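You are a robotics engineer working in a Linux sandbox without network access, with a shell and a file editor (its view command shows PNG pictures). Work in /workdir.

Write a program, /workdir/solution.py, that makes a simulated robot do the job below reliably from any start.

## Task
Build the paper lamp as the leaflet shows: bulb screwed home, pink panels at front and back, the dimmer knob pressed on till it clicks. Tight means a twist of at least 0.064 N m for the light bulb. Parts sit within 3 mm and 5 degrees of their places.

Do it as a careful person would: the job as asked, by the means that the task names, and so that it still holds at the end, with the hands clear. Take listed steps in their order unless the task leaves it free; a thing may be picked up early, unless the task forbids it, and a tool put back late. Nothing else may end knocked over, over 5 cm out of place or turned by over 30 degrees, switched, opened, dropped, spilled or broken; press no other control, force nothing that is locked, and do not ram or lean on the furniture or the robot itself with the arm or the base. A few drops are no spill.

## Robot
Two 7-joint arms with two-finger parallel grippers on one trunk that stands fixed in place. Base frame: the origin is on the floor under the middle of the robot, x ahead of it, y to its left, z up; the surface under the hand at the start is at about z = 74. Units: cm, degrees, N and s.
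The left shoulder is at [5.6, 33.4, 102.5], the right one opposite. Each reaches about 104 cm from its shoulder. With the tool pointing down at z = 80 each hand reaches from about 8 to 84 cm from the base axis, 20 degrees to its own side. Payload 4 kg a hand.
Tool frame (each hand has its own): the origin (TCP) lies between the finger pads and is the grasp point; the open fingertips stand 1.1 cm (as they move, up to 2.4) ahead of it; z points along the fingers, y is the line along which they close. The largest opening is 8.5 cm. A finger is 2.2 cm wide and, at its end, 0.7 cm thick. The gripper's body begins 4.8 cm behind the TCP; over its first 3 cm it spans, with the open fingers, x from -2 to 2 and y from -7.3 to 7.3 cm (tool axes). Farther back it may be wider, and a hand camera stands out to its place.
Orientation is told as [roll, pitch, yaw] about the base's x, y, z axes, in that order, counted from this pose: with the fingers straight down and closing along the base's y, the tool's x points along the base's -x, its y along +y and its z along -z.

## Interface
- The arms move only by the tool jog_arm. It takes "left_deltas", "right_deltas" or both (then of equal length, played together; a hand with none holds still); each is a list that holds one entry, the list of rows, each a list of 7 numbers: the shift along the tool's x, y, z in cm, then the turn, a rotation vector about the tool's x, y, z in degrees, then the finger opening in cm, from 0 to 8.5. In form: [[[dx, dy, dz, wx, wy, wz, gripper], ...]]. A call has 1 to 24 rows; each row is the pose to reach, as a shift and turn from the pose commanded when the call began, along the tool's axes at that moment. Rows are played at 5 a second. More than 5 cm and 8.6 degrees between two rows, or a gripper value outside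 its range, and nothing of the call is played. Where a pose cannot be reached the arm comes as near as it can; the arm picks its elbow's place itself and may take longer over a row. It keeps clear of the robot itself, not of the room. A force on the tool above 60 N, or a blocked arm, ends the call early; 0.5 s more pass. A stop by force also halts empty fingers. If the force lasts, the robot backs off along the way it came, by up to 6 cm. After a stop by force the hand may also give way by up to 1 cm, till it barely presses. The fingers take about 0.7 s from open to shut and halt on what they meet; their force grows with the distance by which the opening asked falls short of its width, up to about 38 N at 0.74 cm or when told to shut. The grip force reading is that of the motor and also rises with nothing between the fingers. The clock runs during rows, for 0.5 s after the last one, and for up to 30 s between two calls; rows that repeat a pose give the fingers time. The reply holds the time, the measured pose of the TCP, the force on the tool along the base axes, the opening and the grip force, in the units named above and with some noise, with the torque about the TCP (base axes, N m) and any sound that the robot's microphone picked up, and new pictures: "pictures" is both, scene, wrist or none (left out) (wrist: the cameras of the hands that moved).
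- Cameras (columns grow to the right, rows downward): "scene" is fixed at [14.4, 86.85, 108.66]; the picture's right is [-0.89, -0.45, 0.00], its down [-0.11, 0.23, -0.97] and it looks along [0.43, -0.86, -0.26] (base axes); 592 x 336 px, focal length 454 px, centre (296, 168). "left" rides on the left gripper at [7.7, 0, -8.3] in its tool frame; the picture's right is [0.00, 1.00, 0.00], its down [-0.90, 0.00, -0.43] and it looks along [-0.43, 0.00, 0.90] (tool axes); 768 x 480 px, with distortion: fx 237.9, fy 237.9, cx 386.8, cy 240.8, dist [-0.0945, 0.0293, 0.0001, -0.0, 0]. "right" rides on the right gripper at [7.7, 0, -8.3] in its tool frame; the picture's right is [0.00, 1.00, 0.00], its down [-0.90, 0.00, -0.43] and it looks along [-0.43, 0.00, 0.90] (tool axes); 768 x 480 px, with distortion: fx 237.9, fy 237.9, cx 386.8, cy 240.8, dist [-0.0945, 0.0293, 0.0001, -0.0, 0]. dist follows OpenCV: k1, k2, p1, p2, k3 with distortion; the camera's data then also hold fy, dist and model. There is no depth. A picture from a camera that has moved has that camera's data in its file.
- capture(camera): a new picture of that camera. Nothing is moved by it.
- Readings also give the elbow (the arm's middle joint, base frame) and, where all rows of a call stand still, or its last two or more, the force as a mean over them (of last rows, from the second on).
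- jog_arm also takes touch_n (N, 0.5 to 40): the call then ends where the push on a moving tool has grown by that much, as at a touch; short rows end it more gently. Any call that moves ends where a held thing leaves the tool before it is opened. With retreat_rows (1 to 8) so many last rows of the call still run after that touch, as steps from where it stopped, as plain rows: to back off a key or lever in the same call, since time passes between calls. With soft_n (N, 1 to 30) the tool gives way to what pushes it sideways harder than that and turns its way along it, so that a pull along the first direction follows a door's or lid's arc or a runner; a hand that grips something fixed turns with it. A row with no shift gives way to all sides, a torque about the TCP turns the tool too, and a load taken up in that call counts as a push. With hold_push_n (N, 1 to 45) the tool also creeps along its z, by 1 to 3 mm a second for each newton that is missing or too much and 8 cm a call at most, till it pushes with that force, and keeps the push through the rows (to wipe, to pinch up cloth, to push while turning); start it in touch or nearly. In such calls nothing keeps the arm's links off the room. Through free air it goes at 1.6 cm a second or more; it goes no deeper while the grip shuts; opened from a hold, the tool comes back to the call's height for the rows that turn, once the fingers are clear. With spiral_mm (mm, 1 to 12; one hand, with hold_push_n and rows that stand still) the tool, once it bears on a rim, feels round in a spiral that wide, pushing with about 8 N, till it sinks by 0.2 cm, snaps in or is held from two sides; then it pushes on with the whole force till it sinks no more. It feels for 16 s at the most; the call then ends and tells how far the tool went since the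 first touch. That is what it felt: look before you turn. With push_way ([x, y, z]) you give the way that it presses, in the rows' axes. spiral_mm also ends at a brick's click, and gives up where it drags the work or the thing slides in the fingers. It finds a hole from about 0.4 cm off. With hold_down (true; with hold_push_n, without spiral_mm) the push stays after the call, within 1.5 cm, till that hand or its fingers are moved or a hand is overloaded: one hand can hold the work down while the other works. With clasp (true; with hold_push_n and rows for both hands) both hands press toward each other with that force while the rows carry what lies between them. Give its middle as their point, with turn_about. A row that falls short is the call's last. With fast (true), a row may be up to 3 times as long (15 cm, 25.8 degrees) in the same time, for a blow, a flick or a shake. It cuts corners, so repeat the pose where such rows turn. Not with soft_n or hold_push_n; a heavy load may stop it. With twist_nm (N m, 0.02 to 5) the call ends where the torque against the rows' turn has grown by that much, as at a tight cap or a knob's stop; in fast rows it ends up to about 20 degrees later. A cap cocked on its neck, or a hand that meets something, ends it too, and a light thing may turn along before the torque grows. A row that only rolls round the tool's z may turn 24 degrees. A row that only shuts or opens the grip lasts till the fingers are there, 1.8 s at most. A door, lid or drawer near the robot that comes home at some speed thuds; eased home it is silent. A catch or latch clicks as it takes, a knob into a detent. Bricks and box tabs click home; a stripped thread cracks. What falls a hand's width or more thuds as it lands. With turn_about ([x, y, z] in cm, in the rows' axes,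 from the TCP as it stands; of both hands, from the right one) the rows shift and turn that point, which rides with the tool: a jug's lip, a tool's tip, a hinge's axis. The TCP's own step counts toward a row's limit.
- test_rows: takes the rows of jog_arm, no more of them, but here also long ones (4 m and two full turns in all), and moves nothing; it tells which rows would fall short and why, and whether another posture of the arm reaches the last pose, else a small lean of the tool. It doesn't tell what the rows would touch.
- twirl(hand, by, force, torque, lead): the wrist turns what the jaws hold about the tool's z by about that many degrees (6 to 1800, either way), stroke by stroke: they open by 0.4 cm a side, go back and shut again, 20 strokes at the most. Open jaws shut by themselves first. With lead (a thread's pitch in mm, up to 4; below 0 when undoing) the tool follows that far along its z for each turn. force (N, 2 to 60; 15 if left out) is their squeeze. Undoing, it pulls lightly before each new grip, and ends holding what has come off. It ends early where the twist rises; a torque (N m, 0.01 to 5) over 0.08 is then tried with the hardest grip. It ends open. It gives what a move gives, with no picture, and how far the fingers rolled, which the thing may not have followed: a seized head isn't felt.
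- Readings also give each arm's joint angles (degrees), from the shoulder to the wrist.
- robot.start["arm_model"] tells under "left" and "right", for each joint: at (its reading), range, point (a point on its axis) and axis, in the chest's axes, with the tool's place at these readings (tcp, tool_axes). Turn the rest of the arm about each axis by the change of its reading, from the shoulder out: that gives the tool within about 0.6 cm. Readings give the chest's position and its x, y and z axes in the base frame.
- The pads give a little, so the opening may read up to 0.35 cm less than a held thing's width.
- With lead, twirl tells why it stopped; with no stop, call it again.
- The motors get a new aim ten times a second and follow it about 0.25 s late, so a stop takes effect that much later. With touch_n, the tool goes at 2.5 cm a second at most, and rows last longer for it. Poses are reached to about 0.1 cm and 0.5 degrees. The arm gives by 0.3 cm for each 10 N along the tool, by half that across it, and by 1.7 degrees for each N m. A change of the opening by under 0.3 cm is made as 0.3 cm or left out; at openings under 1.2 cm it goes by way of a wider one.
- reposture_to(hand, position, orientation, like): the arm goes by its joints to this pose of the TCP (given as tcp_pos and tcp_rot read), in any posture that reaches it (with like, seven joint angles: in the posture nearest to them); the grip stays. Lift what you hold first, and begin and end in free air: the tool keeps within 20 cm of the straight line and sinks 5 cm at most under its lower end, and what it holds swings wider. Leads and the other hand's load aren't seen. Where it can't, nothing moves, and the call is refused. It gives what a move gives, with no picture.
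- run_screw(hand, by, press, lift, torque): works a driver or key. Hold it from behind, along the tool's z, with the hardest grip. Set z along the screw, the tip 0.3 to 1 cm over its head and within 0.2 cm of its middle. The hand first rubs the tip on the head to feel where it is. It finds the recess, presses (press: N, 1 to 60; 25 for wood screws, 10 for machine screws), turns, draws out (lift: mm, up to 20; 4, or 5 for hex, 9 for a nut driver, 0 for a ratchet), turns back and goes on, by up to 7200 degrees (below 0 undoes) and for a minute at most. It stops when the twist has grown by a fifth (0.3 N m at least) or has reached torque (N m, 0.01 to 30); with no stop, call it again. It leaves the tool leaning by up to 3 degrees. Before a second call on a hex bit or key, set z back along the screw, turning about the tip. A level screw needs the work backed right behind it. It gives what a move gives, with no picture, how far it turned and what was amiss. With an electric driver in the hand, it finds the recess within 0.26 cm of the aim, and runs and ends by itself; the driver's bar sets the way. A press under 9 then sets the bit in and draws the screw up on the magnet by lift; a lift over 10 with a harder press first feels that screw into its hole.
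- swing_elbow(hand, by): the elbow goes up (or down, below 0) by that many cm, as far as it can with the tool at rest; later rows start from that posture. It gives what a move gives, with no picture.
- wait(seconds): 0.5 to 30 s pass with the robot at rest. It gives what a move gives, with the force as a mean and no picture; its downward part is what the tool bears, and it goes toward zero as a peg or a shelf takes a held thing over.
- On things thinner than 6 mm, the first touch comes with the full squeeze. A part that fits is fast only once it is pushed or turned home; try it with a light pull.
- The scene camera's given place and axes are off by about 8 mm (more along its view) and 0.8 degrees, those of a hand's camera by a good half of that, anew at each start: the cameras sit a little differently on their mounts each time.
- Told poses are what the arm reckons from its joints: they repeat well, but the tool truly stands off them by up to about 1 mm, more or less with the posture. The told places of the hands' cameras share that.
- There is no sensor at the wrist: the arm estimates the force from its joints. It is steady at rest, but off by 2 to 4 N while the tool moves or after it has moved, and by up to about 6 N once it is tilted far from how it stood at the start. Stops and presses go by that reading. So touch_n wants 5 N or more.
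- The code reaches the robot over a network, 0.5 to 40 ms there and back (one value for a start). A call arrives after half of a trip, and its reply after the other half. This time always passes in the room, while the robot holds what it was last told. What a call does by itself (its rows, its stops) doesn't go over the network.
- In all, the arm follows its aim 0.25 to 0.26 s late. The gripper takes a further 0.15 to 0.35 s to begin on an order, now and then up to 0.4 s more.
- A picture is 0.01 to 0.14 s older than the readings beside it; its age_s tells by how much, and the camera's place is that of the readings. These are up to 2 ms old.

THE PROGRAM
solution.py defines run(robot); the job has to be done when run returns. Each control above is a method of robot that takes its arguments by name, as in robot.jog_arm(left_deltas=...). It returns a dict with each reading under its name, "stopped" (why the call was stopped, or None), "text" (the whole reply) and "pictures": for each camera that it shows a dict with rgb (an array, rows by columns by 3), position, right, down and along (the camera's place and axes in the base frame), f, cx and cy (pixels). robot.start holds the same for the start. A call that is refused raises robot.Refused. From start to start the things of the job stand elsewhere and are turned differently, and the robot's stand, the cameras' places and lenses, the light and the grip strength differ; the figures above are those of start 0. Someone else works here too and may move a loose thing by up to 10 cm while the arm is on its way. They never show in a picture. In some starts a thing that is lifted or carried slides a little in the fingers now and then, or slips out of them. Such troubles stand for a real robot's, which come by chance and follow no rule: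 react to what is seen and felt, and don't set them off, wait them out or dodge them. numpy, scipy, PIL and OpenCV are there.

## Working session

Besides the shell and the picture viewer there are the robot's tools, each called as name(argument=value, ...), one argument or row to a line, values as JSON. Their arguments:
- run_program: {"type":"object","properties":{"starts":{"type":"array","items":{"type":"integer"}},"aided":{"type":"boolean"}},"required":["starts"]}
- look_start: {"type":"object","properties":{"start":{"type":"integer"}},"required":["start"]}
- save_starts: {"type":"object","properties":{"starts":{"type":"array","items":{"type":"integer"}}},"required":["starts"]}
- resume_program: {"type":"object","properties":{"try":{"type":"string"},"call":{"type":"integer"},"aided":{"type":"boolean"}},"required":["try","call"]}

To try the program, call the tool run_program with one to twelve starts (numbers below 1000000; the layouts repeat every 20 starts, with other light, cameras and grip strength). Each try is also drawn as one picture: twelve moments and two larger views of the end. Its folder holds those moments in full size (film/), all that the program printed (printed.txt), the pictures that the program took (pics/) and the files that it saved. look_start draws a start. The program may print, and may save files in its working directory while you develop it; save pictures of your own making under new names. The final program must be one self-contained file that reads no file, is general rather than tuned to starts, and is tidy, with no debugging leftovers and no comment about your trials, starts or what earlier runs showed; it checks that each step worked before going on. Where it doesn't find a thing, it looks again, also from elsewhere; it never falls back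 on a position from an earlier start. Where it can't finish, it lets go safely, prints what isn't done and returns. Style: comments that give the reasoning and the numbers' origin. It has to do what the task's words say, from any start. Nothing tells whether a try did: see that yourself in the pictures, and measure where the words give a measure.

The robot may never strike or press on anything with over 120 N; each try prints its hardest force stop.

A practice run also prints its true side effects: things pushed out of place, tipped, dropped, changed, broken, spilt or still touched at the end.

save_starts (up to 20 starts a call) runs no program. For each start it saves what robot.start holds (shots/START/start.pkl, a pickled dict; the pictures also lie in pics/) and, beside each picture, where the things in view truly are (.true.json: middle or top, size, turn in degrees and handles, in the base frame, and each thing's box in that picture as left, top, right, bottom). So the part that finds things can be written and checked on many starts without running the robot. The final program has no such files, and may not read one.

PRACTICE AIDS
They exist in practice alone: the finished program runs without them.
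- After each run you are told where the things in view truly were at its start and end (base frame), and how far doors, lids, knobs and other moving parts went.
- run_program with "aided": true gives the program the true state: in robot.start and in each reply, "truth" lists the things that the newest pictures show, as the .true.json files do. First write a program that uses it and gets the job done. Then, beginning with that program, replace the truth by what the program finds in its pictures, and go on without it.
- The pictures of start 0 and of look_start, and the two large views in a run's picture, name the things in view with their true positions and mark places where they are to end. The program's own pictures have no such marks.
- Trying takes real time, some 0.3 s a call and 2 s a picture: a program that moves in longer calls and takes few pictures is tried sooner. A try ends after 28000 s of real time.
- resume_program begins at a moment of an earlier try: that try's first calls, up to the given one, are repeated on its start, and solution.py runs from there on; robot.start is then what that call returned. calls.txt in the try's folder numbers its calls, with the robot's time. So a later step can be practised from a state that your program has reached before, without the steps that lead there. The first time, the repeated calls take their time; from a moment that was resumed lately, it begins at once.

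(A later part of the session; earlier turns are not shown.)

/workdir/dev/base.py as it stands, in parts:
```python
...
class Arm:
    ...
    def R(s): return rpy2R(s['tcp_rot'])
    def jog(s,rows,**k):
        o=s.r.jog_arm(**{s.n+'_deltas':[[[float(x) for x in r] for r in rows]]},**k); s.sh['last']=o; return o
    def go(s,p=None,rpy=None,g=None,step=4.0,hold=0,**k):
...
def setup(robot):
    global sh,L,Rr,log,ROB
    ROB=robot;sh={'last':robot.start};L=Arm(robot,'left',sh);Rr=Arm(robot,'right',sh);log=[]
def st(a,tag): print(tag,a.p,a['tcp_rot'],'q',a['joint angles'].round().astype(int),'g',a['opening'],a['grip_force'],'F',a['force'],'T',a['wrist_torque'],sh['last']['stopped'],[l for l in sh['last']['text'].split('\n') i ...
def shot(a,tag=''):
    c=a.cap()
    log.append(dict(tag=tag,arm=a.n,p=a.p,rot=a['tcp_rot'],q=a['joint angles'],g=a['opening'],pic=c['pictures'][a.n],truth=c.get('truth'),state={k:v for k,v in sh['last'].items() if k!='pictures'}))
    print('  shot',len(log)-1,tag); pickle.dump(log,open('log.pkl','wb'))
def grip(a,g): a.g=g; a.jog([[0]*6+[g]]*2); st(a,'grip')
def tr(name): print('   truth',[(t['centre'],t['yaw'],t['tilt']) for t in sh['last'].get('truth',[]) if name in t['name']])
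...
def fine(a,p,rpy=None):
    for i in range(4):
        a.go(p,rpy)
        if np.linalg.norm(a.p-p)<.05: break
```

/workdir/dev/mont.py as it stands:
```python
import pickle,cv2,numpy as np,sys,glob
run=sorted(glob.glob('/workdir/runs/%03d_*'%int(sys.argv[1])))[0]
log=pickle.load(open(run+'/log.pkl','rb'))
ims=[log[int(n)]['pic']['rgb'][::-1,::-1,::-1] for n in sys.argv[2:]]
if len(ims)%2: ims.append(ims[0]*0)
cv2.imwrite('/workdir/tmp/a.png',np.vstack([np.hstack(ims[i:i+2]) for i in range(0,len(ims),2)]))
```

View /workdir/tmp/a.png

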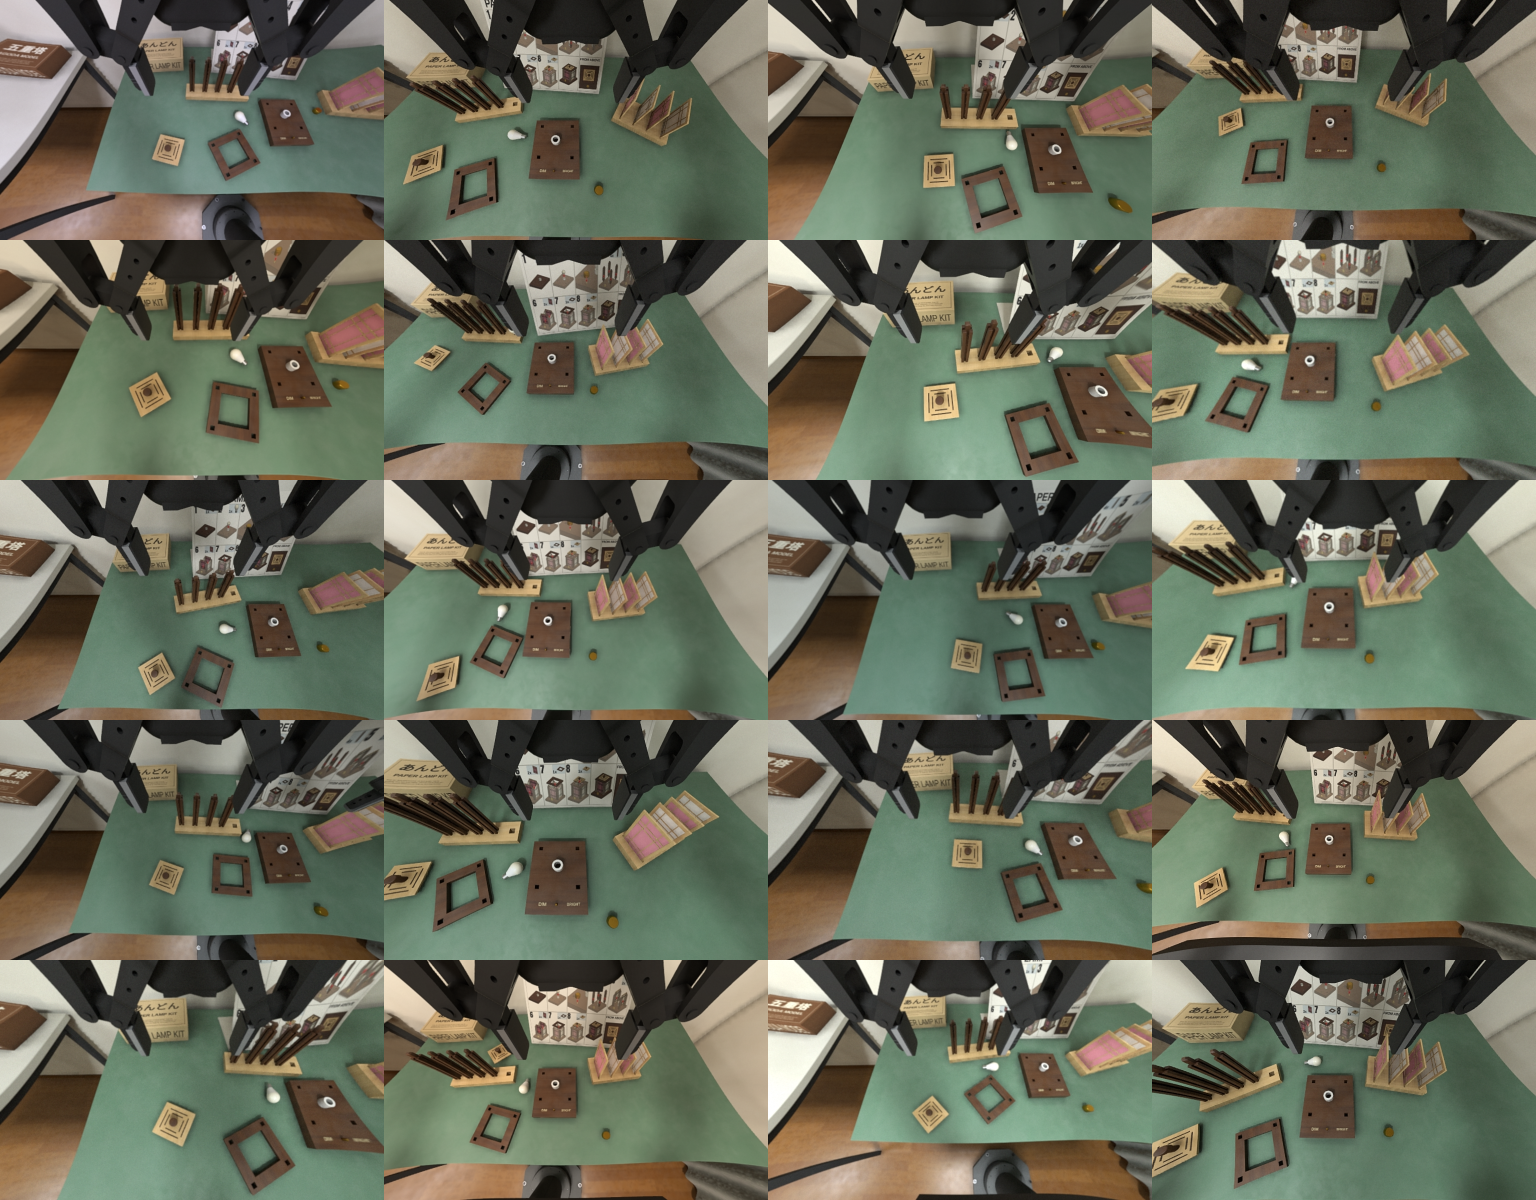

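```bash
cd /workdir; sed -n 33,46p runs/006_start0/calls.txt; cat > dev/ex5.py <<'EOF'
def run(robot):
    setup(robot);L.g=3.2
    sh['last']=robot.wait(seconds=.5);st(L,'begin')
    p=L.p+[0,.38,0];fine(L,p);tr('bulb')
    L.go(p-[0,0,3],touch_n=6);st(L,'down');tr('bulb');shot(Rr,'down')
    grip(L,5.5);tr('bulb');L.go(L.p-L.R[:,2]*6);shot(Rr,'released');tr('bulb')
    L.go([45,15,100],[0,0,-90]);L.go([45,25,104],[0,0,0])
    Rr.go([57.9,-5.03,92],[0,0,0],g=5.5);fine(Rr,np.array([57.9,-5.03,82.8]),[0,0,0]);shot(Rr,'on bulb');tr('bulb')
    for k in range(2):
        sh['last']=robot.twirl(hand='right',by=360,force=15,torque=0.08,lead=2.8);st(Rr,'twirl');tr('bulb');tr('plinth')
    shot(Rr,'after')
EOF
cat dev/base.py dev/ex5.py > solution.py
```

```text
33 61.9 s jog_arm
34 61.9 s capture
35 64.6 s jog_arm
36 66.3 s jog_arm
37 67.2 s jog_arm
38 68.0 s jog_arm
39 68.7 s jog_arm
40 68.7 s capture
41 71.8 s jog_arm
42 71.8 s capture
43 73.1 s jog_arm
44 73.1 s capture
45 74.5 s jog_arm
46 75.6 s jog_arm
```

resume_program(
  try="runs/006_start0",
  call=42,
  aided=true,
)

```text
start 0: the program ran to its end; ended at 158 s after 16 calls; force stops 0; side effects: none; picture: runs/007_start0/film.png
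truly, at the start (base frame, cm): grooved post middle [70.1, 30.5, 83.2], turned -92.0 degrees; grooved post middle [69.9, 25.3, 83.2], turned -92.0 degrees; grooved post middle [69.7, 20.1, 83.2], turned -92.0 degrees; grooved post middle [69.5, 14.9, 83.2], turned -92.0 degrees; pink lamp panel middle [64.8, -29.5, 81.5], turned -7.0 degrees; white lamp panel middle [64.2, -34.5, 81.5], turned -7.0 degrees; pink lamp panel middle [63.6, -39.0, 81.5], turned -7.0 degrees; white lamp panel middle [62.9, -44.0, 81.5], turned -7.0 degrees; top frame middle [44.3, 16.4, 74.6], turned 113.0 degrees; lamp lid middle [45.6, 38.5, 75.6], turned -13.0 degrees; light bulb middle [57.0, 11.5, 75.4], turned -174.0 degrees; dimmer knob middle [61.0, -22.2, 74.8], turned -132.0 degrees; lamp plinth middle [55.9, -5.0, 76.2], turned -90.0 degrees; post holder middle [69.7, 20.0, 75.1], turned -92.0 degrees
truly, at the end (base frame, cm): grooved post middle [70.1, 30.5, 83.2], turned -92.0 degrees; grooved post middle [69.9, 25.3, 83.2], turned -92.0 degrees; grooved post middle [69.7, 20.1, 83.2], turned -92.0 degrees; grooved post middle [69.5, 14.9, 83.2], turned -92.0 degrees; pink lamp panel middle [64.8, -29.5, 81.5], turned -7.0 degrees; white lamp panel middle [64.2, -34.5, 81.5], turned -7.0 degrees; pink lamp panel middle [63.6, -39.0, 81.5], turned -7.0 degrees; white lamp panel middle [62.9, -44.0, 81.5], turned -7.0 degrees; top frame middle [44.3, 16.4, 74.6], turned 113.0 degrees; lamp lid middle [45.6, 38.5, 75.6], turned -13.0 degrees; light bulb middle [57.9, -5.0, 80.2], turned 151.0 degrees; dimmer knob middle [61.0, -22.2, 74.8], turned -132.0 degrees; lamp plinth middle [55.9, -5.1, 76.2], turned -90.0 degrees; post holder middle [69.7, 20.0, 75.1], turned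 -92.0 degrees; lamp leaflet middle [90.2, -0.5, 87.3], turned -95.0 degrees; panel holder middle [63.9, -36.8, 75.3], turned -97.0 degrees
begin [57.26 -4.8  84.14] [  0.1  78.  159.9] q [ 18  77 -44 120 -16 -99  39] g 3.41 18.1 F [-1.5  0.1  0.7] T [ 0.08 -0.22 -0.09] None []
   truth [([57.9, -4.9, 82.3], 152.0, 4)]
down [57.32 -4.46 82.68] [ -0.2  78.1 159.7] q [  18   78  -43  119  -15 -100   38] g 3.41 18.3 F [ 0.2 -0.6  0.1] T [ 0.12 -0.38  0.21] stopped in row 1 (left hand): the force on the tool changed by as much as was asked; the commanded pose now lies on the row's line, as far along as the tool got ["stopped in row 1 (left hand): the force on the tool changed by as much as was asked; the commanded pose now lies on the row's line, as far along as the tool got"]
   truth [([58.0, -4.9, 80.8], 151.0, 4)]
  shot 0 down
grip [57.29 -4.45 82.66] [ -0.3  78.1 159.7] q [  18   78  -43  119  -15 -100   38] g 5.49 0.1 F [-0.9 -0.7 -0.3] T [ 0.04 -0.28  0.09] None []
   truth [([57.9, -5.0, 80.7], 152.0, 0)]
  shot 1 released
   truth [([57.9, -5.0, 80.7], 152.0, 0)]
  shot 2 on bulb
   truth [([57.9, -5.0, 80.7], 152.0, 0)]
twirl [57.93 -4.99 82.6 ] [ 0.8 -0.3 -0.4] q [   7   58  -45   71 -140  -66  -54] g 5.04 0.1 F [ 0.1 -1.1  0.6] T [ 0.15  0.03 -0.03] None ['fingers rolled: 360.0', 'strokes: 4']
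   truth [([57.9, -5.0, 80.5], 152.0, 0)]
   truth [([55.9, -5.0, 76.2], -90.0, 0)]
twirl [57.95 -5.05 82.39] [ 1.   0.1 -0.4] q [   7   58  -46   71 -139  -66  -54] g 5.04 0.1 F [-0.6 -0.2  0.4] T [ 0.07 -0.07  0.05] None ['fingers rolled: 360.0', 'strokes: 4']
   truth [([57.9, -5.0, 80.2], 151.0, 0)]
   truth [([55.9, -5.1, 76.2], -90.0, 0)]
  shot 3 after
```

```bash
cd /workdir; tail -3 runs/007_start0/calls.txt; cat > dev/ex6.py <<'EOF'
def run(robot):
    setup(robot)
    sh['last']=robot.wait(seconds=.5)
    for k in range(3):
        sh['last']=robot.twirl(hand='right',by=540,force=15,torque=0.08,lead=2.6);st(Rr,'twirl');tr('bulb');tr('plinth')
        if sh['last']['stopped']: break
    print(sh['last']['text'][-400:])
    Rr.g=5.5;Rr.go([57.9,-5,92],[0,0,0])
    # knob
    Rr.go([55,-20,95],[0,0,-97+90],g=4.2) 
    Rr.go([61,-22.2,95],[0,0,-7]);
    pickle.dump(log,open('log.pkl','wb'))
    Rr.go([56,-18,95],[0,-25,-7]);Rr.go([56,-18,80]);shot(Rr,'knob near')
EOF
cat dev/base.py dev/ex6.py > solution.py
```

```text
56 123.5 s twirl
57 158.0 s twirl
58 158.0 s capture
```

```bash
cd /workdir; cat > dev/ex6.py <<'EOF'
def run(robot):
    setup(robot)
    sh['last']=robot.wait(seconds=.5)
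    for k in range(3):
        sh['last']=robot.twirl(hand='right',by=540,force=15,torque=0.08,lead=2.6);st(Rr,'twirl');tr('bulb');tr('plinth')
        if sh['last']['stopped']: break
    Rr.g=5.5;Rr.go([57.9,-5,92],[0,0,0])
    # knob
    Rr.go([58,-19,95],[0,0,-97],g=4.2) 
    Rr.go([61,-22.2,82]);fine(Rr,[61,-22.2,76.7],[0,0,-97]);shot(Rr,'knob at');grip(Rr,0);shot(Rr,'knob gripped')
    Rr.go([60,-20,88]);tr('knob');Rr.go([48.7,-8,88],[0,0,0]);fine(Rr,[48.7,-5.05,82],[0,0,0]);shot(Rr,'knob over');tr('knob');tr('plinth')
    Rr.go(Rr.p-[0,0,3],touch_n=6);st(Rr,'touch');tr('knob');shot(Rr,'touch')
    for k in range(3):
        Rr.go(Rr.p-[0,0,1.5],touch_n=12);st(Rr,'press');tr('knob')
    grip(Rr,4.2);Rr.go(Rr.p+[0,0,5]);shot(Rr,'knob done');tr('knob')
    Rr.go([45,-22,100],[0,0,0],g=8.5)
EOF
cat dev/base.py dev/ex6.py > solution.py
```

```text
(no output)
```

resume_program(
  try="runs/007_start0",
  call=58,
  aided=true,
)

```text
start 0: the program ran to its end; ended at 231 s after 28 calls; force stops 0; side effects: none; picture: runs/008_start0/film.png
truly, at the start (base frame, cm): grooved post middle [70.1, 30.5, 83.2], turned -92.0 degrees; grooved post middle [69.9, 25.3, 83.2], turned -92.0 degrees; grooved post middle [69.7, 20.1, 83.2], turned -92.0 degrees; grooved post middle [69.5, 14.9, 83.2], turned -92.0 degrees; pink lamp panel middle [64.8, -29.5, 81.5], turned -7.0 degrees; white lamp panel middle [64.2, -34.5, 81.5], turned -7.0 degrees; pink lamp panel middle [63.6, -39.0, 81.5], turned -7.0 degrees; white lamp panel middle [62.9, -44.0, 81.5], turned -7.0 degrees; top frame middle [44.3, 16.4, 74.6], turned 113.0 degrees; lamp lid middle [45.6, 38.5, 75.6], turned -13.0 degrees; light bulb middle [57.0, 11.5, 75.4], turned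 -174.0 degrees; dimmer knob middle [61.0, -22.2, 74.8], turned -132.0 degrees; lamp plinth middle [55.9, -5.0, 76.2], turned -90.0 degrees; post holder middle [69.7, 20.0, 75.1], turned -92.0 degrees
truly, at the end (base frame, cm): grooved post middle [70.1, 30.5, 83.2], turned -92.0 degrees; grooved post middle [69.9, 25.3, 83.2], turned -92.0 degrees; grooved post middle [69.7, 20.1, 83.2], turned -92.0 degrees; grooved post middle [69.5, 14.9, 83.2], turned -92.0 degrees; pink lamp panel middle [64.8, -29.5, 81.5], turned -7.0 degrees; white lamp panel middle [64.2, -34.5, 81.5], turned -7.0 degrees; pink lamp panel middle [63.6, -39.0, 81.5], turned -7.0 degrees; white lamp panel middle [62.9, -44.0, 81.5], turned -7.0 degrees; top frame middle [44.3, 16.4, 74.6], turned 113.0 degrees; lamp lid middle [45.6, 38.5, 75.6], turned -13.0 degrees; light bulb middle [57.8, -5.1, 79.9], turned 152.0 degrees; dimmer knob middle [48.7, -5.0, 77.6], turned -36.0 degrees; lamp plinth middle [55.8, -5.0, 76.2], turned -91.0 degrees; panel holder middle [63.9, -36.8, 75.3], turned -97.0 degrees; post holder middle [69.7, 20.0, 75.1], turned -92.0 degrees
2   54  -23   81 -155  -50 -126] g 2.55 38.1 F [-0.4 -0.9  1.3] T [ 0.15 -0.02  0.08] None []
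  shot 1 knob gripped
   truth [([60.0, -20.1, 86.2], -132.0, 0)]
  shot 2 knob over
   truth [([48.8, -5.1, 80.2], -35.0, 0)]
   truth [([55.8, -5.0, 76.2], -91.0, 0)]
touch [48.7  -5.06 80.27] [ 0.1 -0.1 -0.1] q [   7   53  -46   91 -136  -56  -68] g 2.55 37.3 F [-1.2 -1.1  0. ] T [ 0.24 -0.05  0.02] stopped in row 1 (right hand): the force on the tool changed by as much as was asked; the commanded pose now lies on the row's line, as far along as the tool got ["stopped in row 1 (right hand): the force on the tool changed by as much as was asked; the commanded pose now lies on the row's line, as far along as the tool got"]
   truth [([48.7, -5.1, 78.5], -35.0, 0)]
  shot 3 touch
press [48.71 -5.05 80.26] [ 0.1 -0.1 -0.1] q [   7   53  -46   91 -136  -56  -68] g 2.55 38.1 F [-1.  -1.   1.5] T [ 0.22 -0.15  0.03] stopped in row 1 (right hand): the force on the tool changed by as much as was asked; the commanded pose now lies on the row's line, as far along as the tool got ["stopped in row 1 (right hand): the force on the tool changed by as much as was asked; the commanded pose now lies on the row's line, as far along as the tool got"]
   truth [([48.8, -5.1, 78.4], -34.0, 1)]
press [48.71 -5.04 80.24] [ 0.1 -0.1 -0.1] q [   7   53  -46   91 -136  -56  -68] g 2.55 38.0 F [-1.5  0.5  0.9] T [ 0.07 -0.21  0.01] stopped in row 1 (right hand): the force on the tool changed by as much as was asked; the commanded pose now lies on the row's line, as far along as the tool got ["stopped in row 1 (right hand): the force on the tool changed by as much as was asked; the commanded pose now lies on the row's line, as far along as the tool got"]
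   truth [([48.8, -5.1, 78.4], -34.0, 2)]
press [48.62 -4.97 79.42] [ 0.1 -0.1  0. ] q [   8   53  -46   91 -136  -55  -68] g 2.55 37.9 F [-1.2  1.2  1.7] T [ 0.04  0.25 -0.04] stopped in row 1 (right hand): the force on the tool changed by as much as was asked; the commanded pose now lies on the row's line, as far along as the tool got ["stopped in row 1 (right hand): the force on the tool changed by as much as was asked; the commanded pose now lies on the row's line, as far along as the tool got"]
   truth [([48.7, -5.0, 77.6], -34.0, 2)]
grip [48.71 -5.08 79.39] [ 0.1 -0.1  0. ] q [   7   53  -46   91 -136  -55  -68] g 4.16 0.1 F [-1.6 -1.  -0.3] T [ 0.16 -0.08 -0.06] None []
  shot 4 knob done
   truth [([48.7, -5.0, 77.6], -36.0, 0)]
```

```bash
cd /workdir; head -9 runs/008_start0/printed.txt | cut -c1-700; tail -2 runs/008_start0/calls.txt; python3 dev/mont.py 8 0 2 3 4; sed -i "s/,sh\['last'\]\['stopped'\],\[l for/,[l[:150] for/" dev/base.py
```

```text
twirl [57.83 -5.08 82.23] [ 0.7 -0.8 59.8] q [   3   63  -58   71 -129  -72    0] g 5.04 0.1 F [-1.6 -1.   0.5] T [ 0.21 -0.16 -0.13] the twist at the wrist rose to the torque asked for ['fingers rolled: 346.0', 'strokes: 5', 'stopped: the twist at the wrist rose to the torque asked for']
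   truth [([57.8, -5.1, 79.9], 152.0, 0)]
   truth [([55.8, -5.0, 76.2], -91.0, 0)]
  shot 0 knob at
grip [ 61.   -22.17  76.67] [  0.2   0.1 -97.3] q [  -2   54  -23   81 -155  -50 -126] g 2.55 38.1 F [-0.4 -0.9  1.3] T [ 0.15 -0.02  0.08] None []
  shot 1 knob gripped
   truth [([60.0, -20.1, 86.2], -132.0, 0)]
  shot 2 knob over
   truth [([48.8, -5.1, 80.2], -35.0, 0)]
85 229.4 s capture
86 231.3 s jog_arm
```

View /workdir/tmp/a.png

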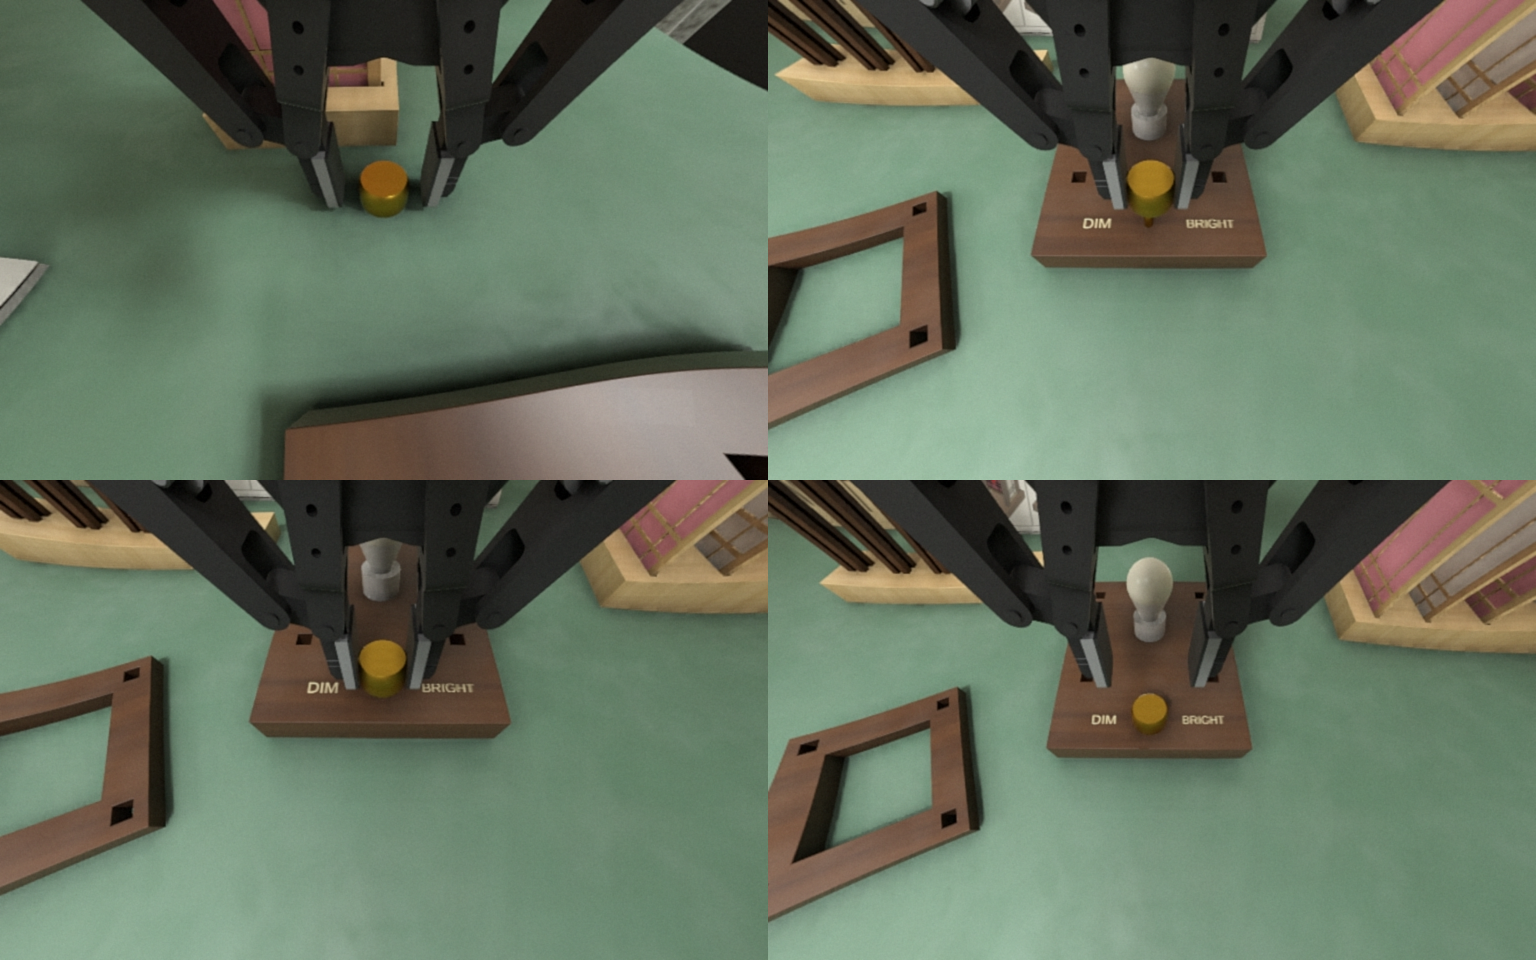

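```bash
cd /workdir; sed -n 76,86p runs/008_start0/calls.txt; cat > dev/ex7.py <<'EOF'
def run(robot):
    setup(robot);Rr.g=0
    sh['last']=robot.wait(seconds=.5);st(Rr,'begin');tr('knob')
    for f in (15,20,25,30,35,40):
        Rr.jog([[0,0,.2*i,0,0,0,0] for i in range(1,11)],touch_n=f);st(Rr,'press %d'%f);tr('knob')
    print([k for k in sh['last']])
    grip(Rr,4.2);Rr.go(Rr.p+[0,0,9]);tr('knob')
    Rr.go([57.8,-5.08,90],[0,0,-30],g=5.5);fine(Rr,[57.82,-5.08,82.2],[0,0,-30]);
    for tq in (0.08,0.1,0.15):
        sh['last']=robot.twirl(hand='right',by=60,force=15,torque=tq,lead=2.6);st(Rr,'twirl');tr('bulb');tr('plinth')
    Rr.g=5.5;Rr.go([57.82,-5.08,82.2],[0,0,0]);grip(Rr,3.2)
    for k in range(10):
        Rr.jog([[0,0,0,0,0,1.5,3.2]]*3);st(Rr,'turn');tr('bulb');tr('plinth')
EOF
cat dev/base.py dev/ex7.py > solution.py
```

```text
76 221.8 s jog_arm
77 221.8 s capture
78 223.4 s jog_arm
79 223.4 s capture
80 224.5 s jog_arm
81 225.6 s jog_arm
82 227.1 s jog_arm
83 228.5 s jog_arm
84 229.4 s jog_arm
85 229.4 s capture
86 231.3 s jog_arm
```

resume_program(
  try="runs/008_start0",
  call=82,
  aided=true,
)

```text
start 0: the program ran to its end; ended at 301 s after 29 calls; force stops 0; side effects: an bulb is still touched; picture: runs/009_start0/film.png
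truly, at the start (base frame, cm): grooved post middle [70.1, 30.5, 83.2], turned -92.0 degrees; grooved post middle [69.9, 25.3, 83.2], turned -92.0 degrees; grooved post middle [69.7, 20.1, 83.2], turned -92.0 degrees; grooved post middle [69.5, 14.9, 83.2], turned -92.0 degrees; pink lamp panel middle [64.8, -29.5, 81.5], turned -7.0 degrees; white lamp panel middle [64.2, -34.5, 81.5], turned -7.0 degrees; pink lamp panel middle [63.6, -39.0, 81.5], turned -7.0 degrees; white lamp panel middle [62.9, -44.0, 81.5], turned -7.0 degrees; top frame middle [44.3, 16.4, 74.6], turned 113.0 degrees; lamp lid middle [45.6, 38.5, 75.6], turned -13.0 degrees; light bulb middle [57.0, 11.5, 75.4], turned -174.0 degrees; dimmer knob middle [61.0, -22.2, 74.8], turned -132.0 degrees; lamp plinth middle [55.9, -5.0, 76.2], turned -90.0 degrees; post holder middle [69.7, 20.0, 75.1], turned -92.0 degrees
truly, at the end (base frame, cm): grooved post middle [70.1, 30.5, 83.2], turned -92.0 degrees; grooved post middle [69.9, 25.3, 83.2], turned -92.0 degrees; grooved post middle [69.7, 20.1, 83.2], turned -92.0 degrees; grooved post middle [69.5, 14.9, 83.2], turned -92.0 degrees; pink lamp panel middle [64.8, -29.5, 81.5], turned -7.0 degrees; white lamp panel middle [64.2, -34.5, 81.5], turned -7.0 degrees; pink lamp panel middle [63.6, -39.0, 81.5], turned -7.0 degrees; white lamp panel middle [62.9, -44.0, 81.5], turned -7.0 degrees; top frame middle [44.3, 16.4, 74.6], turned 113.0 degrees; lamp lid middle [45.6, 38.5, 75.6], turned -13.0 degrees; light bulb middle [57.7, -5.2, 79.9], turned 143.0 degrees; dimmer knob middle [48.6, -3.9, 77.6], turned -40.0 degrees; lamp plinth middle [55.7, -4.9, 76.2], turned -98.0 degrees; post holder middle [69.7, 20.0, 75.1], turned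 -92.0 degrees; lamp leaflet middle [90.2, -0.5, 87.3], turned -95.0 degrees; panel holder middle [63.9, -36.8, 75.3], turned -97.0 degrees
', 'strokes: 2', 'stopped: the twist at the wrist rose to the torque asked for']
   truth [([57.7, -5.3, 79.9], 146.0, 0)]
   truth [([55.8, -5.0, 76.2], -98.0, 0)]
grip [57.84 -5.24 82.25] [-0.1  0.2  0.1] q [   7   58  -46   71 -139  -68  -54] g 3.43 17.5 F [-2.3 -6.4  2.7] T [0.38 0.16 0.01] []
turn [57.84 -5.25 82.25] [-0.1  0.2 -1.2] q [   8   58  -45   71 -139  -67  -55] g 3.43 18.1 F [-1.6 -6.2  2.8] T [0.45 0.12 0.06] []
   truth [([57.7, -5.3, 79.9], 145.0, 0)]
   truth [([55.8, -5.0, 76.2], -98.0, 0)]
turn [57.86 -5.25 82.24] [-0.2  0.2 -2.5] q [   8   58  -45   70 -139  -67  -57] g 3.43 18.1 F [-2.  -5.2  3. ] T [0.16 0.08 0.3 ] []
   truth [([57.7, -5.3, 79.9], 144.0, 0)]
   truth [([55.8, -5.0, 76.2], -98.0, 0)]
turn [57.89 -5.26 82.26] [-0.3  0.4 -4. ] q [   8   58  -45   70 -140  -68  -58] g 3.43 17.6 F [-1.4 -5.1  2.1] T [0.06 0.1  0.28] []
   truth [([57.7, -5.3, 79.9], 144.0, 0)]
   truth [([55.8, -5.0, 76.2], -98.0, 0)]
turn [57.91 -5.27 82.26] [-0.2 -0.2 -5.4] q [   8   58  -44   71 -140  -67  -59] g 3.43 17.8 F [ 0.6 -3.1  1.6] T [0.08 0.07 0.38] []
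   truth [([57.7, -5.3, 79.9], 144.0, 0)]
   truth [([55.8, -5.0, 76.2], -98.0, 0)]
turn [57.92 -5.28 82.26] [ 0.   0.  -6.8] q [   8   58  -44   71 -140  -67  -60] g 3.43 17.9 F [ 1.2 -3.2  1.1] T [0.   0.16 0.27] []
   truth [([57.7, -5.3, 79.9], 144.0, 0)]
   truth [([55.8, -5.0, 76.2], -98.0, 0)]
turn [57.99 -5.27 82.24] [-0.2 -0.1 -8.5] q [   8   58  -44   71 -140  -66  -62] g 3.41 17.9 F [ 1.1 -1.4  0.3] T [-0.21  0.02  0.12] []
   truth [([57.7, -5.3, 79.9], 144.0, 0)]
   truth [([55.8, -5.0, 76.2], -98.0, 0)]
turn [57.98 -5.28 82.24] [ 0.   0.1 -9.8] q [   8   58  -44   71 -141  -66  -63] g 3.41 17.4 F [ 0.4 -3.7 -0.5] T [ 0.07 -0.12  0.19] []
   truth [([57.7, -5.3, 79.9], 144.0, 0)]
   truth [([55.8, -5.0, 76.2], -98.0, 0)]
turn [57.99 -5.28 82.23] [ -0.1   0.  -11.1] q [   8   58  -43   71 -141  -66  -64] g 3.43 17.7 F [ 1.6 -3.5  0.6] T [0.22 0.06 0.36] []
   truth [([57.7, -5.3, 79.9], 144.0, 0)]
   truth [([55.8, -5.0, 76.2], -98.0, 0)]
turn [57.96 -5.24 82.23] [ -0.2  -0.1 -12.6] q [   8   57  -43   71 -141  -66  -66] g 3.43 18.0 F [ 0.4 -4.3  2. ] T [ 0.34 -0.03  0.34] []
   truth [([57.7, -5.2, 79.9], 143.0, 0)]
   truth [([55.7, -4.9, 76.2], -98.0, 0)]
turn [57.97 -5.25 82.23] [  0.    0.  -14.1] q [   8   57  -43   71 -141  -66  -67] g 3.43 17.7 F [-0.1 -3.9  3. ] T [ 0.3  -0.07  0.35] []
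   truth [([57.7, -5.2, 79.9], 143.0, 0)]
   truth [([55.7, -4.9, 76.2], -98.0, 0)]
```

```bash
cd /workdir; cut -c1-260 runs/009_start0/printed.txt | head -32
```

```text
begin [48.64 -4.97 79.43] [ 0.1 -0.1  0. ] q [   8   53  -46   91 -136  -55  -68] g 2.55 37.6 F [-1.2  1.5  1.5] T [ 0.06  0.24 -0.04] []
   truth [([48.7, -5.0, 77.6], -34.0, 2)]
press 15 [48.67 -4.99 79.39] [-0.1  0.2  0. ] q [   8   54  -46   91 -136  -56  -68] g 2.55 37.9 F [-2.  -0.2  2.3] T [0.38 0.19 0.07] ["stopped in row 5 (right hand): the force on the tool changed by as much as was asked; the commanded pose now lies on the ro
   truth [([48.7, -5.0, 77.6], -34.0, 1)]
press 20 [48.67 -4.99 79.37] [-0.1 -0.1  0. ] q [   8   53  -45   91 -136  -55  -68] g 2.55 37.6 F [-0.2 -2.3  2.4] T [ 0.51  0.21 -0.04] ["stopped in row 7 (right hand): the force on the tool changed by as much as was asked; the commanded pose now lies on the
   truth [([48.7, -5.0, 77.6], -34.0, 0)]
press 25 [48.76 -5.   78.99] [-0.1 -0.2  0. ] q [   8   54  -45   91 -135  -55  -68] g 2.55 37.5 F [-1.7 -1.2  3.8] T [ 0.14 -0.11  0.13] ["stopped in row 10 (right hand): the force on the tool changed by as much as was asked; the commanded pose now lies on th
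   truth [([48.7, -5.0, 77.6], -33.0, 0)]
press 30 [48.78 -4.98 78.99] [-0.1 -0.2  0. ] q [   8   54  -45   91 -136  -55  -68] g 2.55 37.6 F [-0.6 -1.6  3.2] T [ 0.26 -0.01  0.11] ["stopped in row 10 (right hand): the force on the tool changed by as much as was asked; the commanded pose now lies on th
   truth [([48.7, -5.0, 77.6], -33.0, 0)]
press 35 [48.78 -4.98 78.99] [-0.1 -0.2  0. ] q [   8   54  -45   91 -136  -54  -68] g 2.55 37.2 F [-0.3 -1.6  1.9] T [0.23 0.07 0.08] ["stopped in row 10 (right hand): the force on the tool changed by as much as was asked; the commanded pose now lies on the r
   truth [([48.7, -5.0, 77.6], -33.0, 0)]
press 40 [48.76 -4.96 78.96] [ 0.  -0.4  0. ] q [   8   54  -45   91 -136  -54  -68] g 2.55 38.3 F [-7.2 -7.2 37.7] T [ 0.05  0.52 -0.03] []
   truth [([48.7, -5.0, 77.6], -33.0, 0)]
['stopped', 'text', 'time_s', 'left_tcp_pos', 'left_tcp_rot', 'left_force', 'left_wrist_torque', 'left_opening', 'left_grip_force', 'left_joint angles', 'left_elbow', 'right_tcp_pos', 'right_tcp_rot', 'right_force', 'right_wrist_torque', 'right_opening', 'righ
grip [48.77 -4.97 78.99] [ 0.  -0.4  0.1] q [   8   53  -45   91 -136  -54  -68] g 4.24 0.0 F [ 0.1 -1.1 -1.2] T [ 0.14  0.25 -0.08] []
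   truth [([48.7, -5.0, 77.6], -33.0, 0)]
twirl [57.74 -5.06 82.19] [  0.1   0.  -31.1] q [  10   56  -39   71 -145  -64  -82] g 4.97 0.1 F [-0.9  0.6  0.3] T [ 0.03 -0.14 -0.03] ['fingers rolled: 0.0', 'strokes: 2', 'stopped: the twist at the wrist rose to the torque asked for']
   truth [([57.8, -5.2, 79.9], 153.0, 0)]
   truth [([55.8, -5.1, 76.2], -92.0, 0)]
twirl [57.68 -5.1  82.19] [  0.2   0.  -34.5] q [  10   56  -38   72 -145  -64  -85] g 4.97 0.0 F [ 0.2 -0.1  0. ] T [0.08 0.06 0.  ] ['fingers rolled: 2.0', 'strokes: 2', 'stopped: the twist at the wrist rose to the torque asked for']
   truth [([57.8, -5.2, 79.9], 150.0, 0)]
   truth [([55.8, -5.1, 76.2], -94.0, 0)]
twirl [57.63 -5.16 82.18] [  0.3  -0.1 -41.3] q [  11   55  -37   72 -147  -63  -92] g 5.04 0.1 F [-0.9 -0.5  0.4] T [ 0.13 -0.13  0.07] ['fingers rolled: 2.0', 'strokes: 2', 'stopped: the twist at the wrist rose to the torque asked for']
   truth [([57.7, -5.3, 79.9], 146.0, 0)]
   truth [([55.8, -5.0, 76.2], -98.0, 0)]
grip [57.84 -5.24 82.25] [-0.1  0.2  0.1] q [   7   58  -46   71 -139  -68  -54] g 3.43 17.5 F [-2.3 -6.4  2.7] T [0.38 0.16 0.01] []
turn [57.84 -5.25 82.25] [-0.1  0.2 -1.2] q [   8   58  -45   71 -139  -67  -55] g 3.43 18.1 F [-1.6 -6.2  2.8] T [0.45 0.12 0.06] []
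   truth [([57.7, -5.3, 79.9], 145.0, 0)]
   truth [([55.8, -5.0, 76.2], -98.0, 0)]
turn [57.86 -5.25 82.24] [-0.2  0.2 -2.5] q [   8   58  -45   70 -139  -67  -57] g 3.43 18.1 F [-2.  -5.2  3. ] T [0.16 0.08 0.3 ] []
   truth [([57.7, -5.3, 79.9], 144.0, 0)]
```

```bash
cd /workdir; grep -il "click\|sound" runs/*/printed.txt; cat > dev/ex8.py <<'EOF'
def run(robot):
    setup(robot);Rr.g=4.2
    sh['last']=robot.wait(seconds=.5)
    Rr.go([48.7,-5,83],[0,0,0],g=4.2);grip(Rr,0)
    Rr.go([48.7,-5,80],touch_n=6);st(Rr,'touch')
    for f in (20,30,40):
        Rr.jog([[0,0,.15*i,0,0,0,0] for i in range(1,15)],touch_n=f);st(Rr,'press %d'%f);tr('knob')
    sh['last']=Rr.jog([[0,0,0,0,0,0,0]]*16,hold_push_n=45);st(Rr,'push');tr('knob')
    Rr.go(Rr.p+[0,0,9]);tr('knob');tr('plinth');Rr.go([45,-25,100],g=8.5)
    yaw=-1.0;c=np.array([57.82,-5.06]);a=np.radians(yaw);M=np.array([[np.cos(a),-np.sin(a)],[np.sin(a),np.cos(a)]])
    for src,h in zip([(69.5,14.9),(69.7,20.1),(69.9,25.3),(70.1,30.5)],[(1,-1),(1,1),(-1,-1),(-1,1)]):
        L.go([src[0]-6,src[1],98],[0,-20,-2],g=3.8);L.go([src[0]-2,src[1],93.5]);fine(L,[*src,88],[0,-20,-2]);grip(L,0)
        L.go([*src,92]);L.go([src[0]-8,src[1],95]);L.go([src[0]-10,src[1]-3,108])
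        t=c+M@(np.array(h)*5.2)
        L.go([*t,108],[0,-20,yaw]);fine(L,[*t,91],[0,-20,yaw]);shot(L,'post over');tr('post')
        L.go([*t,88],touch_n=6);st(L,'in');tr('post')
        if L.p[2]>89: return
        grip(L,3.8);L.go(L.p+[-2,0,6]);L.go(L.p+[0,0,4]);tr('post')
    shot(L,'posts');tr('plinth');L.go([45,25,104],[0,0,0],g=8.5)
EOF
cat dev/base.py dev/ex8.py > solution.py
```

```text
(no output)
```

resume_program(
  try="runs/008_start0",
  call=84,
  aided=true,
)

```text
start 0: the program ran to its end; ended at 267 s after 27 calls; force stops 0; side effects: an post3 is still touched; picture: runs/010_start0/film.png
truly, at the start (base frame, cm): grooved post middle [70.1, 30.5, 83.2], turned -92.0 degrees; grooved post middle [69.9, 25.3, 83.2], turned -92.0 degrees; grooved post middle [69.7, 20.1, 83.2], turned -92.0 degrees; grooved post middle [69.5, 14.9, 83.2], turned -92.0 degrees; pink lamp panel middle [64.8, -29.5, 81.5], turned -7.0 degrees; white lamp panel middle [64.2, -34.5, 81.5], turned -7.0 degrees; pink lamp panel middle [63.6, -39.0, 81.5], turned -7.0 degrees; white lamp panel middle [62.9, -44.0, 81.5], turned -7.0 degrees; top frame middle [44.3, 16.4, 74.6], turned 113.0 degrees; lamp lid middle [45.6, 38.5, 75.6], turned -13.0 degrees; light bulb middle [57.0, 11.5, 75.4], turned -174.0 degrees; dimmer knob middle [61.0, -22.2, 74.8], turned -132.0 degrees; lamp plinth middle [55.9, -5.0, 76.2], turned -90.0 degrees; post holder middle [69.7, 20.0, 75.1], turned -92.0 degrees
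truly, at the end (base frame, cm): grooved post middle [70.1, 30.5, 83.2], turned -92.0 degrees; grooved post middle [69.9, 25.3, 83.2], turned -92.0 degrees; grooved post middle [69.7, 20.2, 83.2], turned -93.0 degrees; grooved post middle [62.9, -10.4, 85.2], turned -91.0 degrees; pink lamp panel middle [64.8, -29.5, 81.5], turned -7.0 degrees; white lamp panel middle [64.2, -34.5, 81.5], turned -7.0 degrees; pink lamp panel middle [63.6, -39.0, 81.5], turned -7.0 degrees; white lamp panel middle [62.9, -44.0, 81.5], turned -7.0 degrees; top frame middle [44.3, 16.4, 74.6], turned 113.0 degrees; lamp lid middle [45.6, 38.5, 75.6], turned -13.0 degrees; light bulb middle [57.8, -5.1, 79.9], turned 152.0 degrees; dimmer knob middle [48.6, -5.0, 77.5], turned -36.0 degrees; lamp plinth middle [55.8, -5.0, 76.2], turned -91.0 degrees; lamp leaflet middle [90.2, -0.5, 87.3], turned -95.0 degrees; panel holder middle [63.9, -36.8, 75.3], turned -97.0 degrees; post holder middle [69.7, 20.0, 75.1], turned -92.0 degrees
grip [48.72 -4.99 83.  ] [ 0.1  0.1 -0.1] q [   6   50  -48   89 -138  -59  -66] g 0.0 30.9 F [-1.4  0.1  0.2] T [ 0.03 -0.08 -0.1 ] []
touch [48.63 -4.92 80.82] [ 0.1  0.1 -0.1] q [   7   52  -46   90 -137  -57  -67] g 0.0 28.1 F [0.3 0.3 2.4] T [-0.02  0.02  0.03] ["stopped in row 1 (right hand): the force on the tool changed by as much as was asked; the commanded pose now lies on the row's line, as far along as t"]
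press 20 [48.7  -4.92 80.82] [ 0.1  0.1 -0.1] q [   7   52  -46   90 -137  -57  -67] g 0.0 27.2 F [ 0.5 -0.6  1.9] T [0.12 0.06 0.16] ["stopped in row 9 (right hand): the force on the tool changed by as much as was asked; the commanded pose now lies on the row's line, as far along as t"]
   truth [([48.7, -4.9, 77.6], -36.0, 0)]
press 30 [48.73 -4.92 80.82] [ 0.  -0.2 -0.1] q [   8   52  -46   90 -137  -56  -67] g 0.0 28.0 F [-3.  -1.2  4.5] T [ 0.1  -0.16 -0.04] ["stopped in row 13 (right hand): the force on the tool changed by as much as was asked; the commanded pose now lies on the row's line, as far along as "]
   truth [([48.7, -4.9, 77.6], -36.0, 0)]
press 40 [48.68 -4.93 80.7 ] [-0.2 -0.3  0. ] q [   8   52  -46   90 -137  -56  -67] g 0.0 27.3 F [-10.   -6.2  39.2] T [-0.11  0.12  0.05] ['heard: snap']
   truth [([48.6, -5.0, 77.5], -36.0, 1)]
push [48.69 -4.92 80.7 ] [-0.2 -0.3  0.1] q [   8   52  -46   90 -137  -56  -67] g 0.0 28.2 F [-12.2  -7.9  44.9] T [-0.14  0.19  0.06] []
   truth [([48.6, -4.9, 77.5], -36.0, 1)]
   truth [([48.6, -5.0, 77.5], -36.0, 0)]
   truth [([55.8, -5.0, 76.2], -91.0, 0)]
grip [69.55 14.86 88.03] [  0.3 -20.4  -2.4] q [  -8   56  -58   77 -114  -60  -56] g 2.0 38.0 F [-0.7 -1.1  1.7] T [ 0.11 -0.08  0.16] []
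  shot 0 post over
   truth [([70.1, 30.5, 83.2], -92.0, 0), ([69.9, 25.3, 83.2], -92.0, 0), ([69.7, 20.2, 83.2], -93.0, 0), ([62.8, -10.4, 86.2], -91.0, 1), ([69.7, 20.0, 75.1], -92.0, 0)]
in [ 62.96 -10.38  90.01] [ -0.1 -19.7  -0.7] q [  25   62  -54   53 -115  -75  -68] g 2.0 37.8 F [ 0.5 -1.   0.7] T [0.18 0.01 0.06] ["stopped in row 1 (left hand): the force on the tool changed by as much as was asked; the commanded pose now lies on the row's line, as far along as th"]
   truth [([70.1, 30.5, 83.2], -92.0, 0), ([69.9, 25.3, 83.2], -92.0, 0), ([69.7, 20.2, 83.2], -93.0, 0), ([62.9, -10.4, 85.2], -91.0, 1), ([69.7, 20.0, 75.1], -92.0, 0)]
```

```bash
cd /workdir; cut -c1-330 runs/010_start0/printed.txt | head -14
```

```text
grip [48.72 -4.99 83.  ] [ 0.1  0.1 -0.1] q [   6   50  -48   89 -138  -59  -66] g 0.0 30.9 F [-1.4  0.1  0.2] T [ 0.03 -0.08 -0.1 ] []
touch [48.63 -4.92 80.82] [ 0.1  0.1 -0.1] q [   7   52  -46   90 -137  -57  -67] g 0.0 28.1 F [0.3 0.3 2.4] T [-0.02  0.02  0.03] ["stopped in row 1 (right hand): the force on the tool changed by as much as was asked; the commanded pose now lies on the row's line, as far along as t"]
press 20 [48.7  -4.92 80.82] [ 0.1  0.1 -0.1] q [   7   52  -46   90 -137  -57  -67] g 0.0 27.2 F [ 0.5 -0.6  1.9] T [0.12 0.06 0.16] ["stopped in row 9 (right hand): the force on the tool changed by as much as was asked; the commanded pose now lies on the row's line, as far along as t"]
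   truth [([48.7, -4.9, 77.6], -36.0, 0)]
press 30 [48.73 -4.92 80.82] [ 0.  -0.2 -0.1] q [   8   52  -46   90 -137  -56  -67] g 0.0 28.0 F [-3.  -1.2  4.5] T [ 0.1  -0.16 -0.04] ["stopped in row 13 (right hand): the force on the tool changed by as much as was asked; the commanded pose now lies on the row's line, as far along as "]
   truth [([48.7, -4.9, 77.6], -36.0, 0)]
press 40 [48.68 -4.93 80.7 ] [-0.2 -0.3  0. ] q [   8   52  -46   90 -137  -56  -67] g 0.0 27.3 F [-10.   -6.2  39.2] T [-0.11  0.12  0.05] ['heard: snap']
   truth [([48.6, -5.0, 77.5], -36.0, 1)]
push [48.69 -4.92 80.7 ] [-0.2 -0.3  0.1] q [   8   52  -46   90 -137  -56  -67] g 0.0 28.2 F [-12.2  -7.9  44.9] T [-0.14  0.19  0.06] []
   truth [([48.6, -4.9, 77.5], -36.0, 1)]
   truth [([48.6, -5.0, 77.5], -36.0, 0)]
   truth [([55.8, -5.0, 76.2], -91.0, 0)]
grip [69.55 14.86 88.03] [  0.3 -20.4  -2.4] q [  -8   56  -58   77 -114  -60  -56] g 2.0 38.0 F [-0.7 -1.1  1.7] T [ 0.11 -0.08  0.16] []
  shot 0 post over
```

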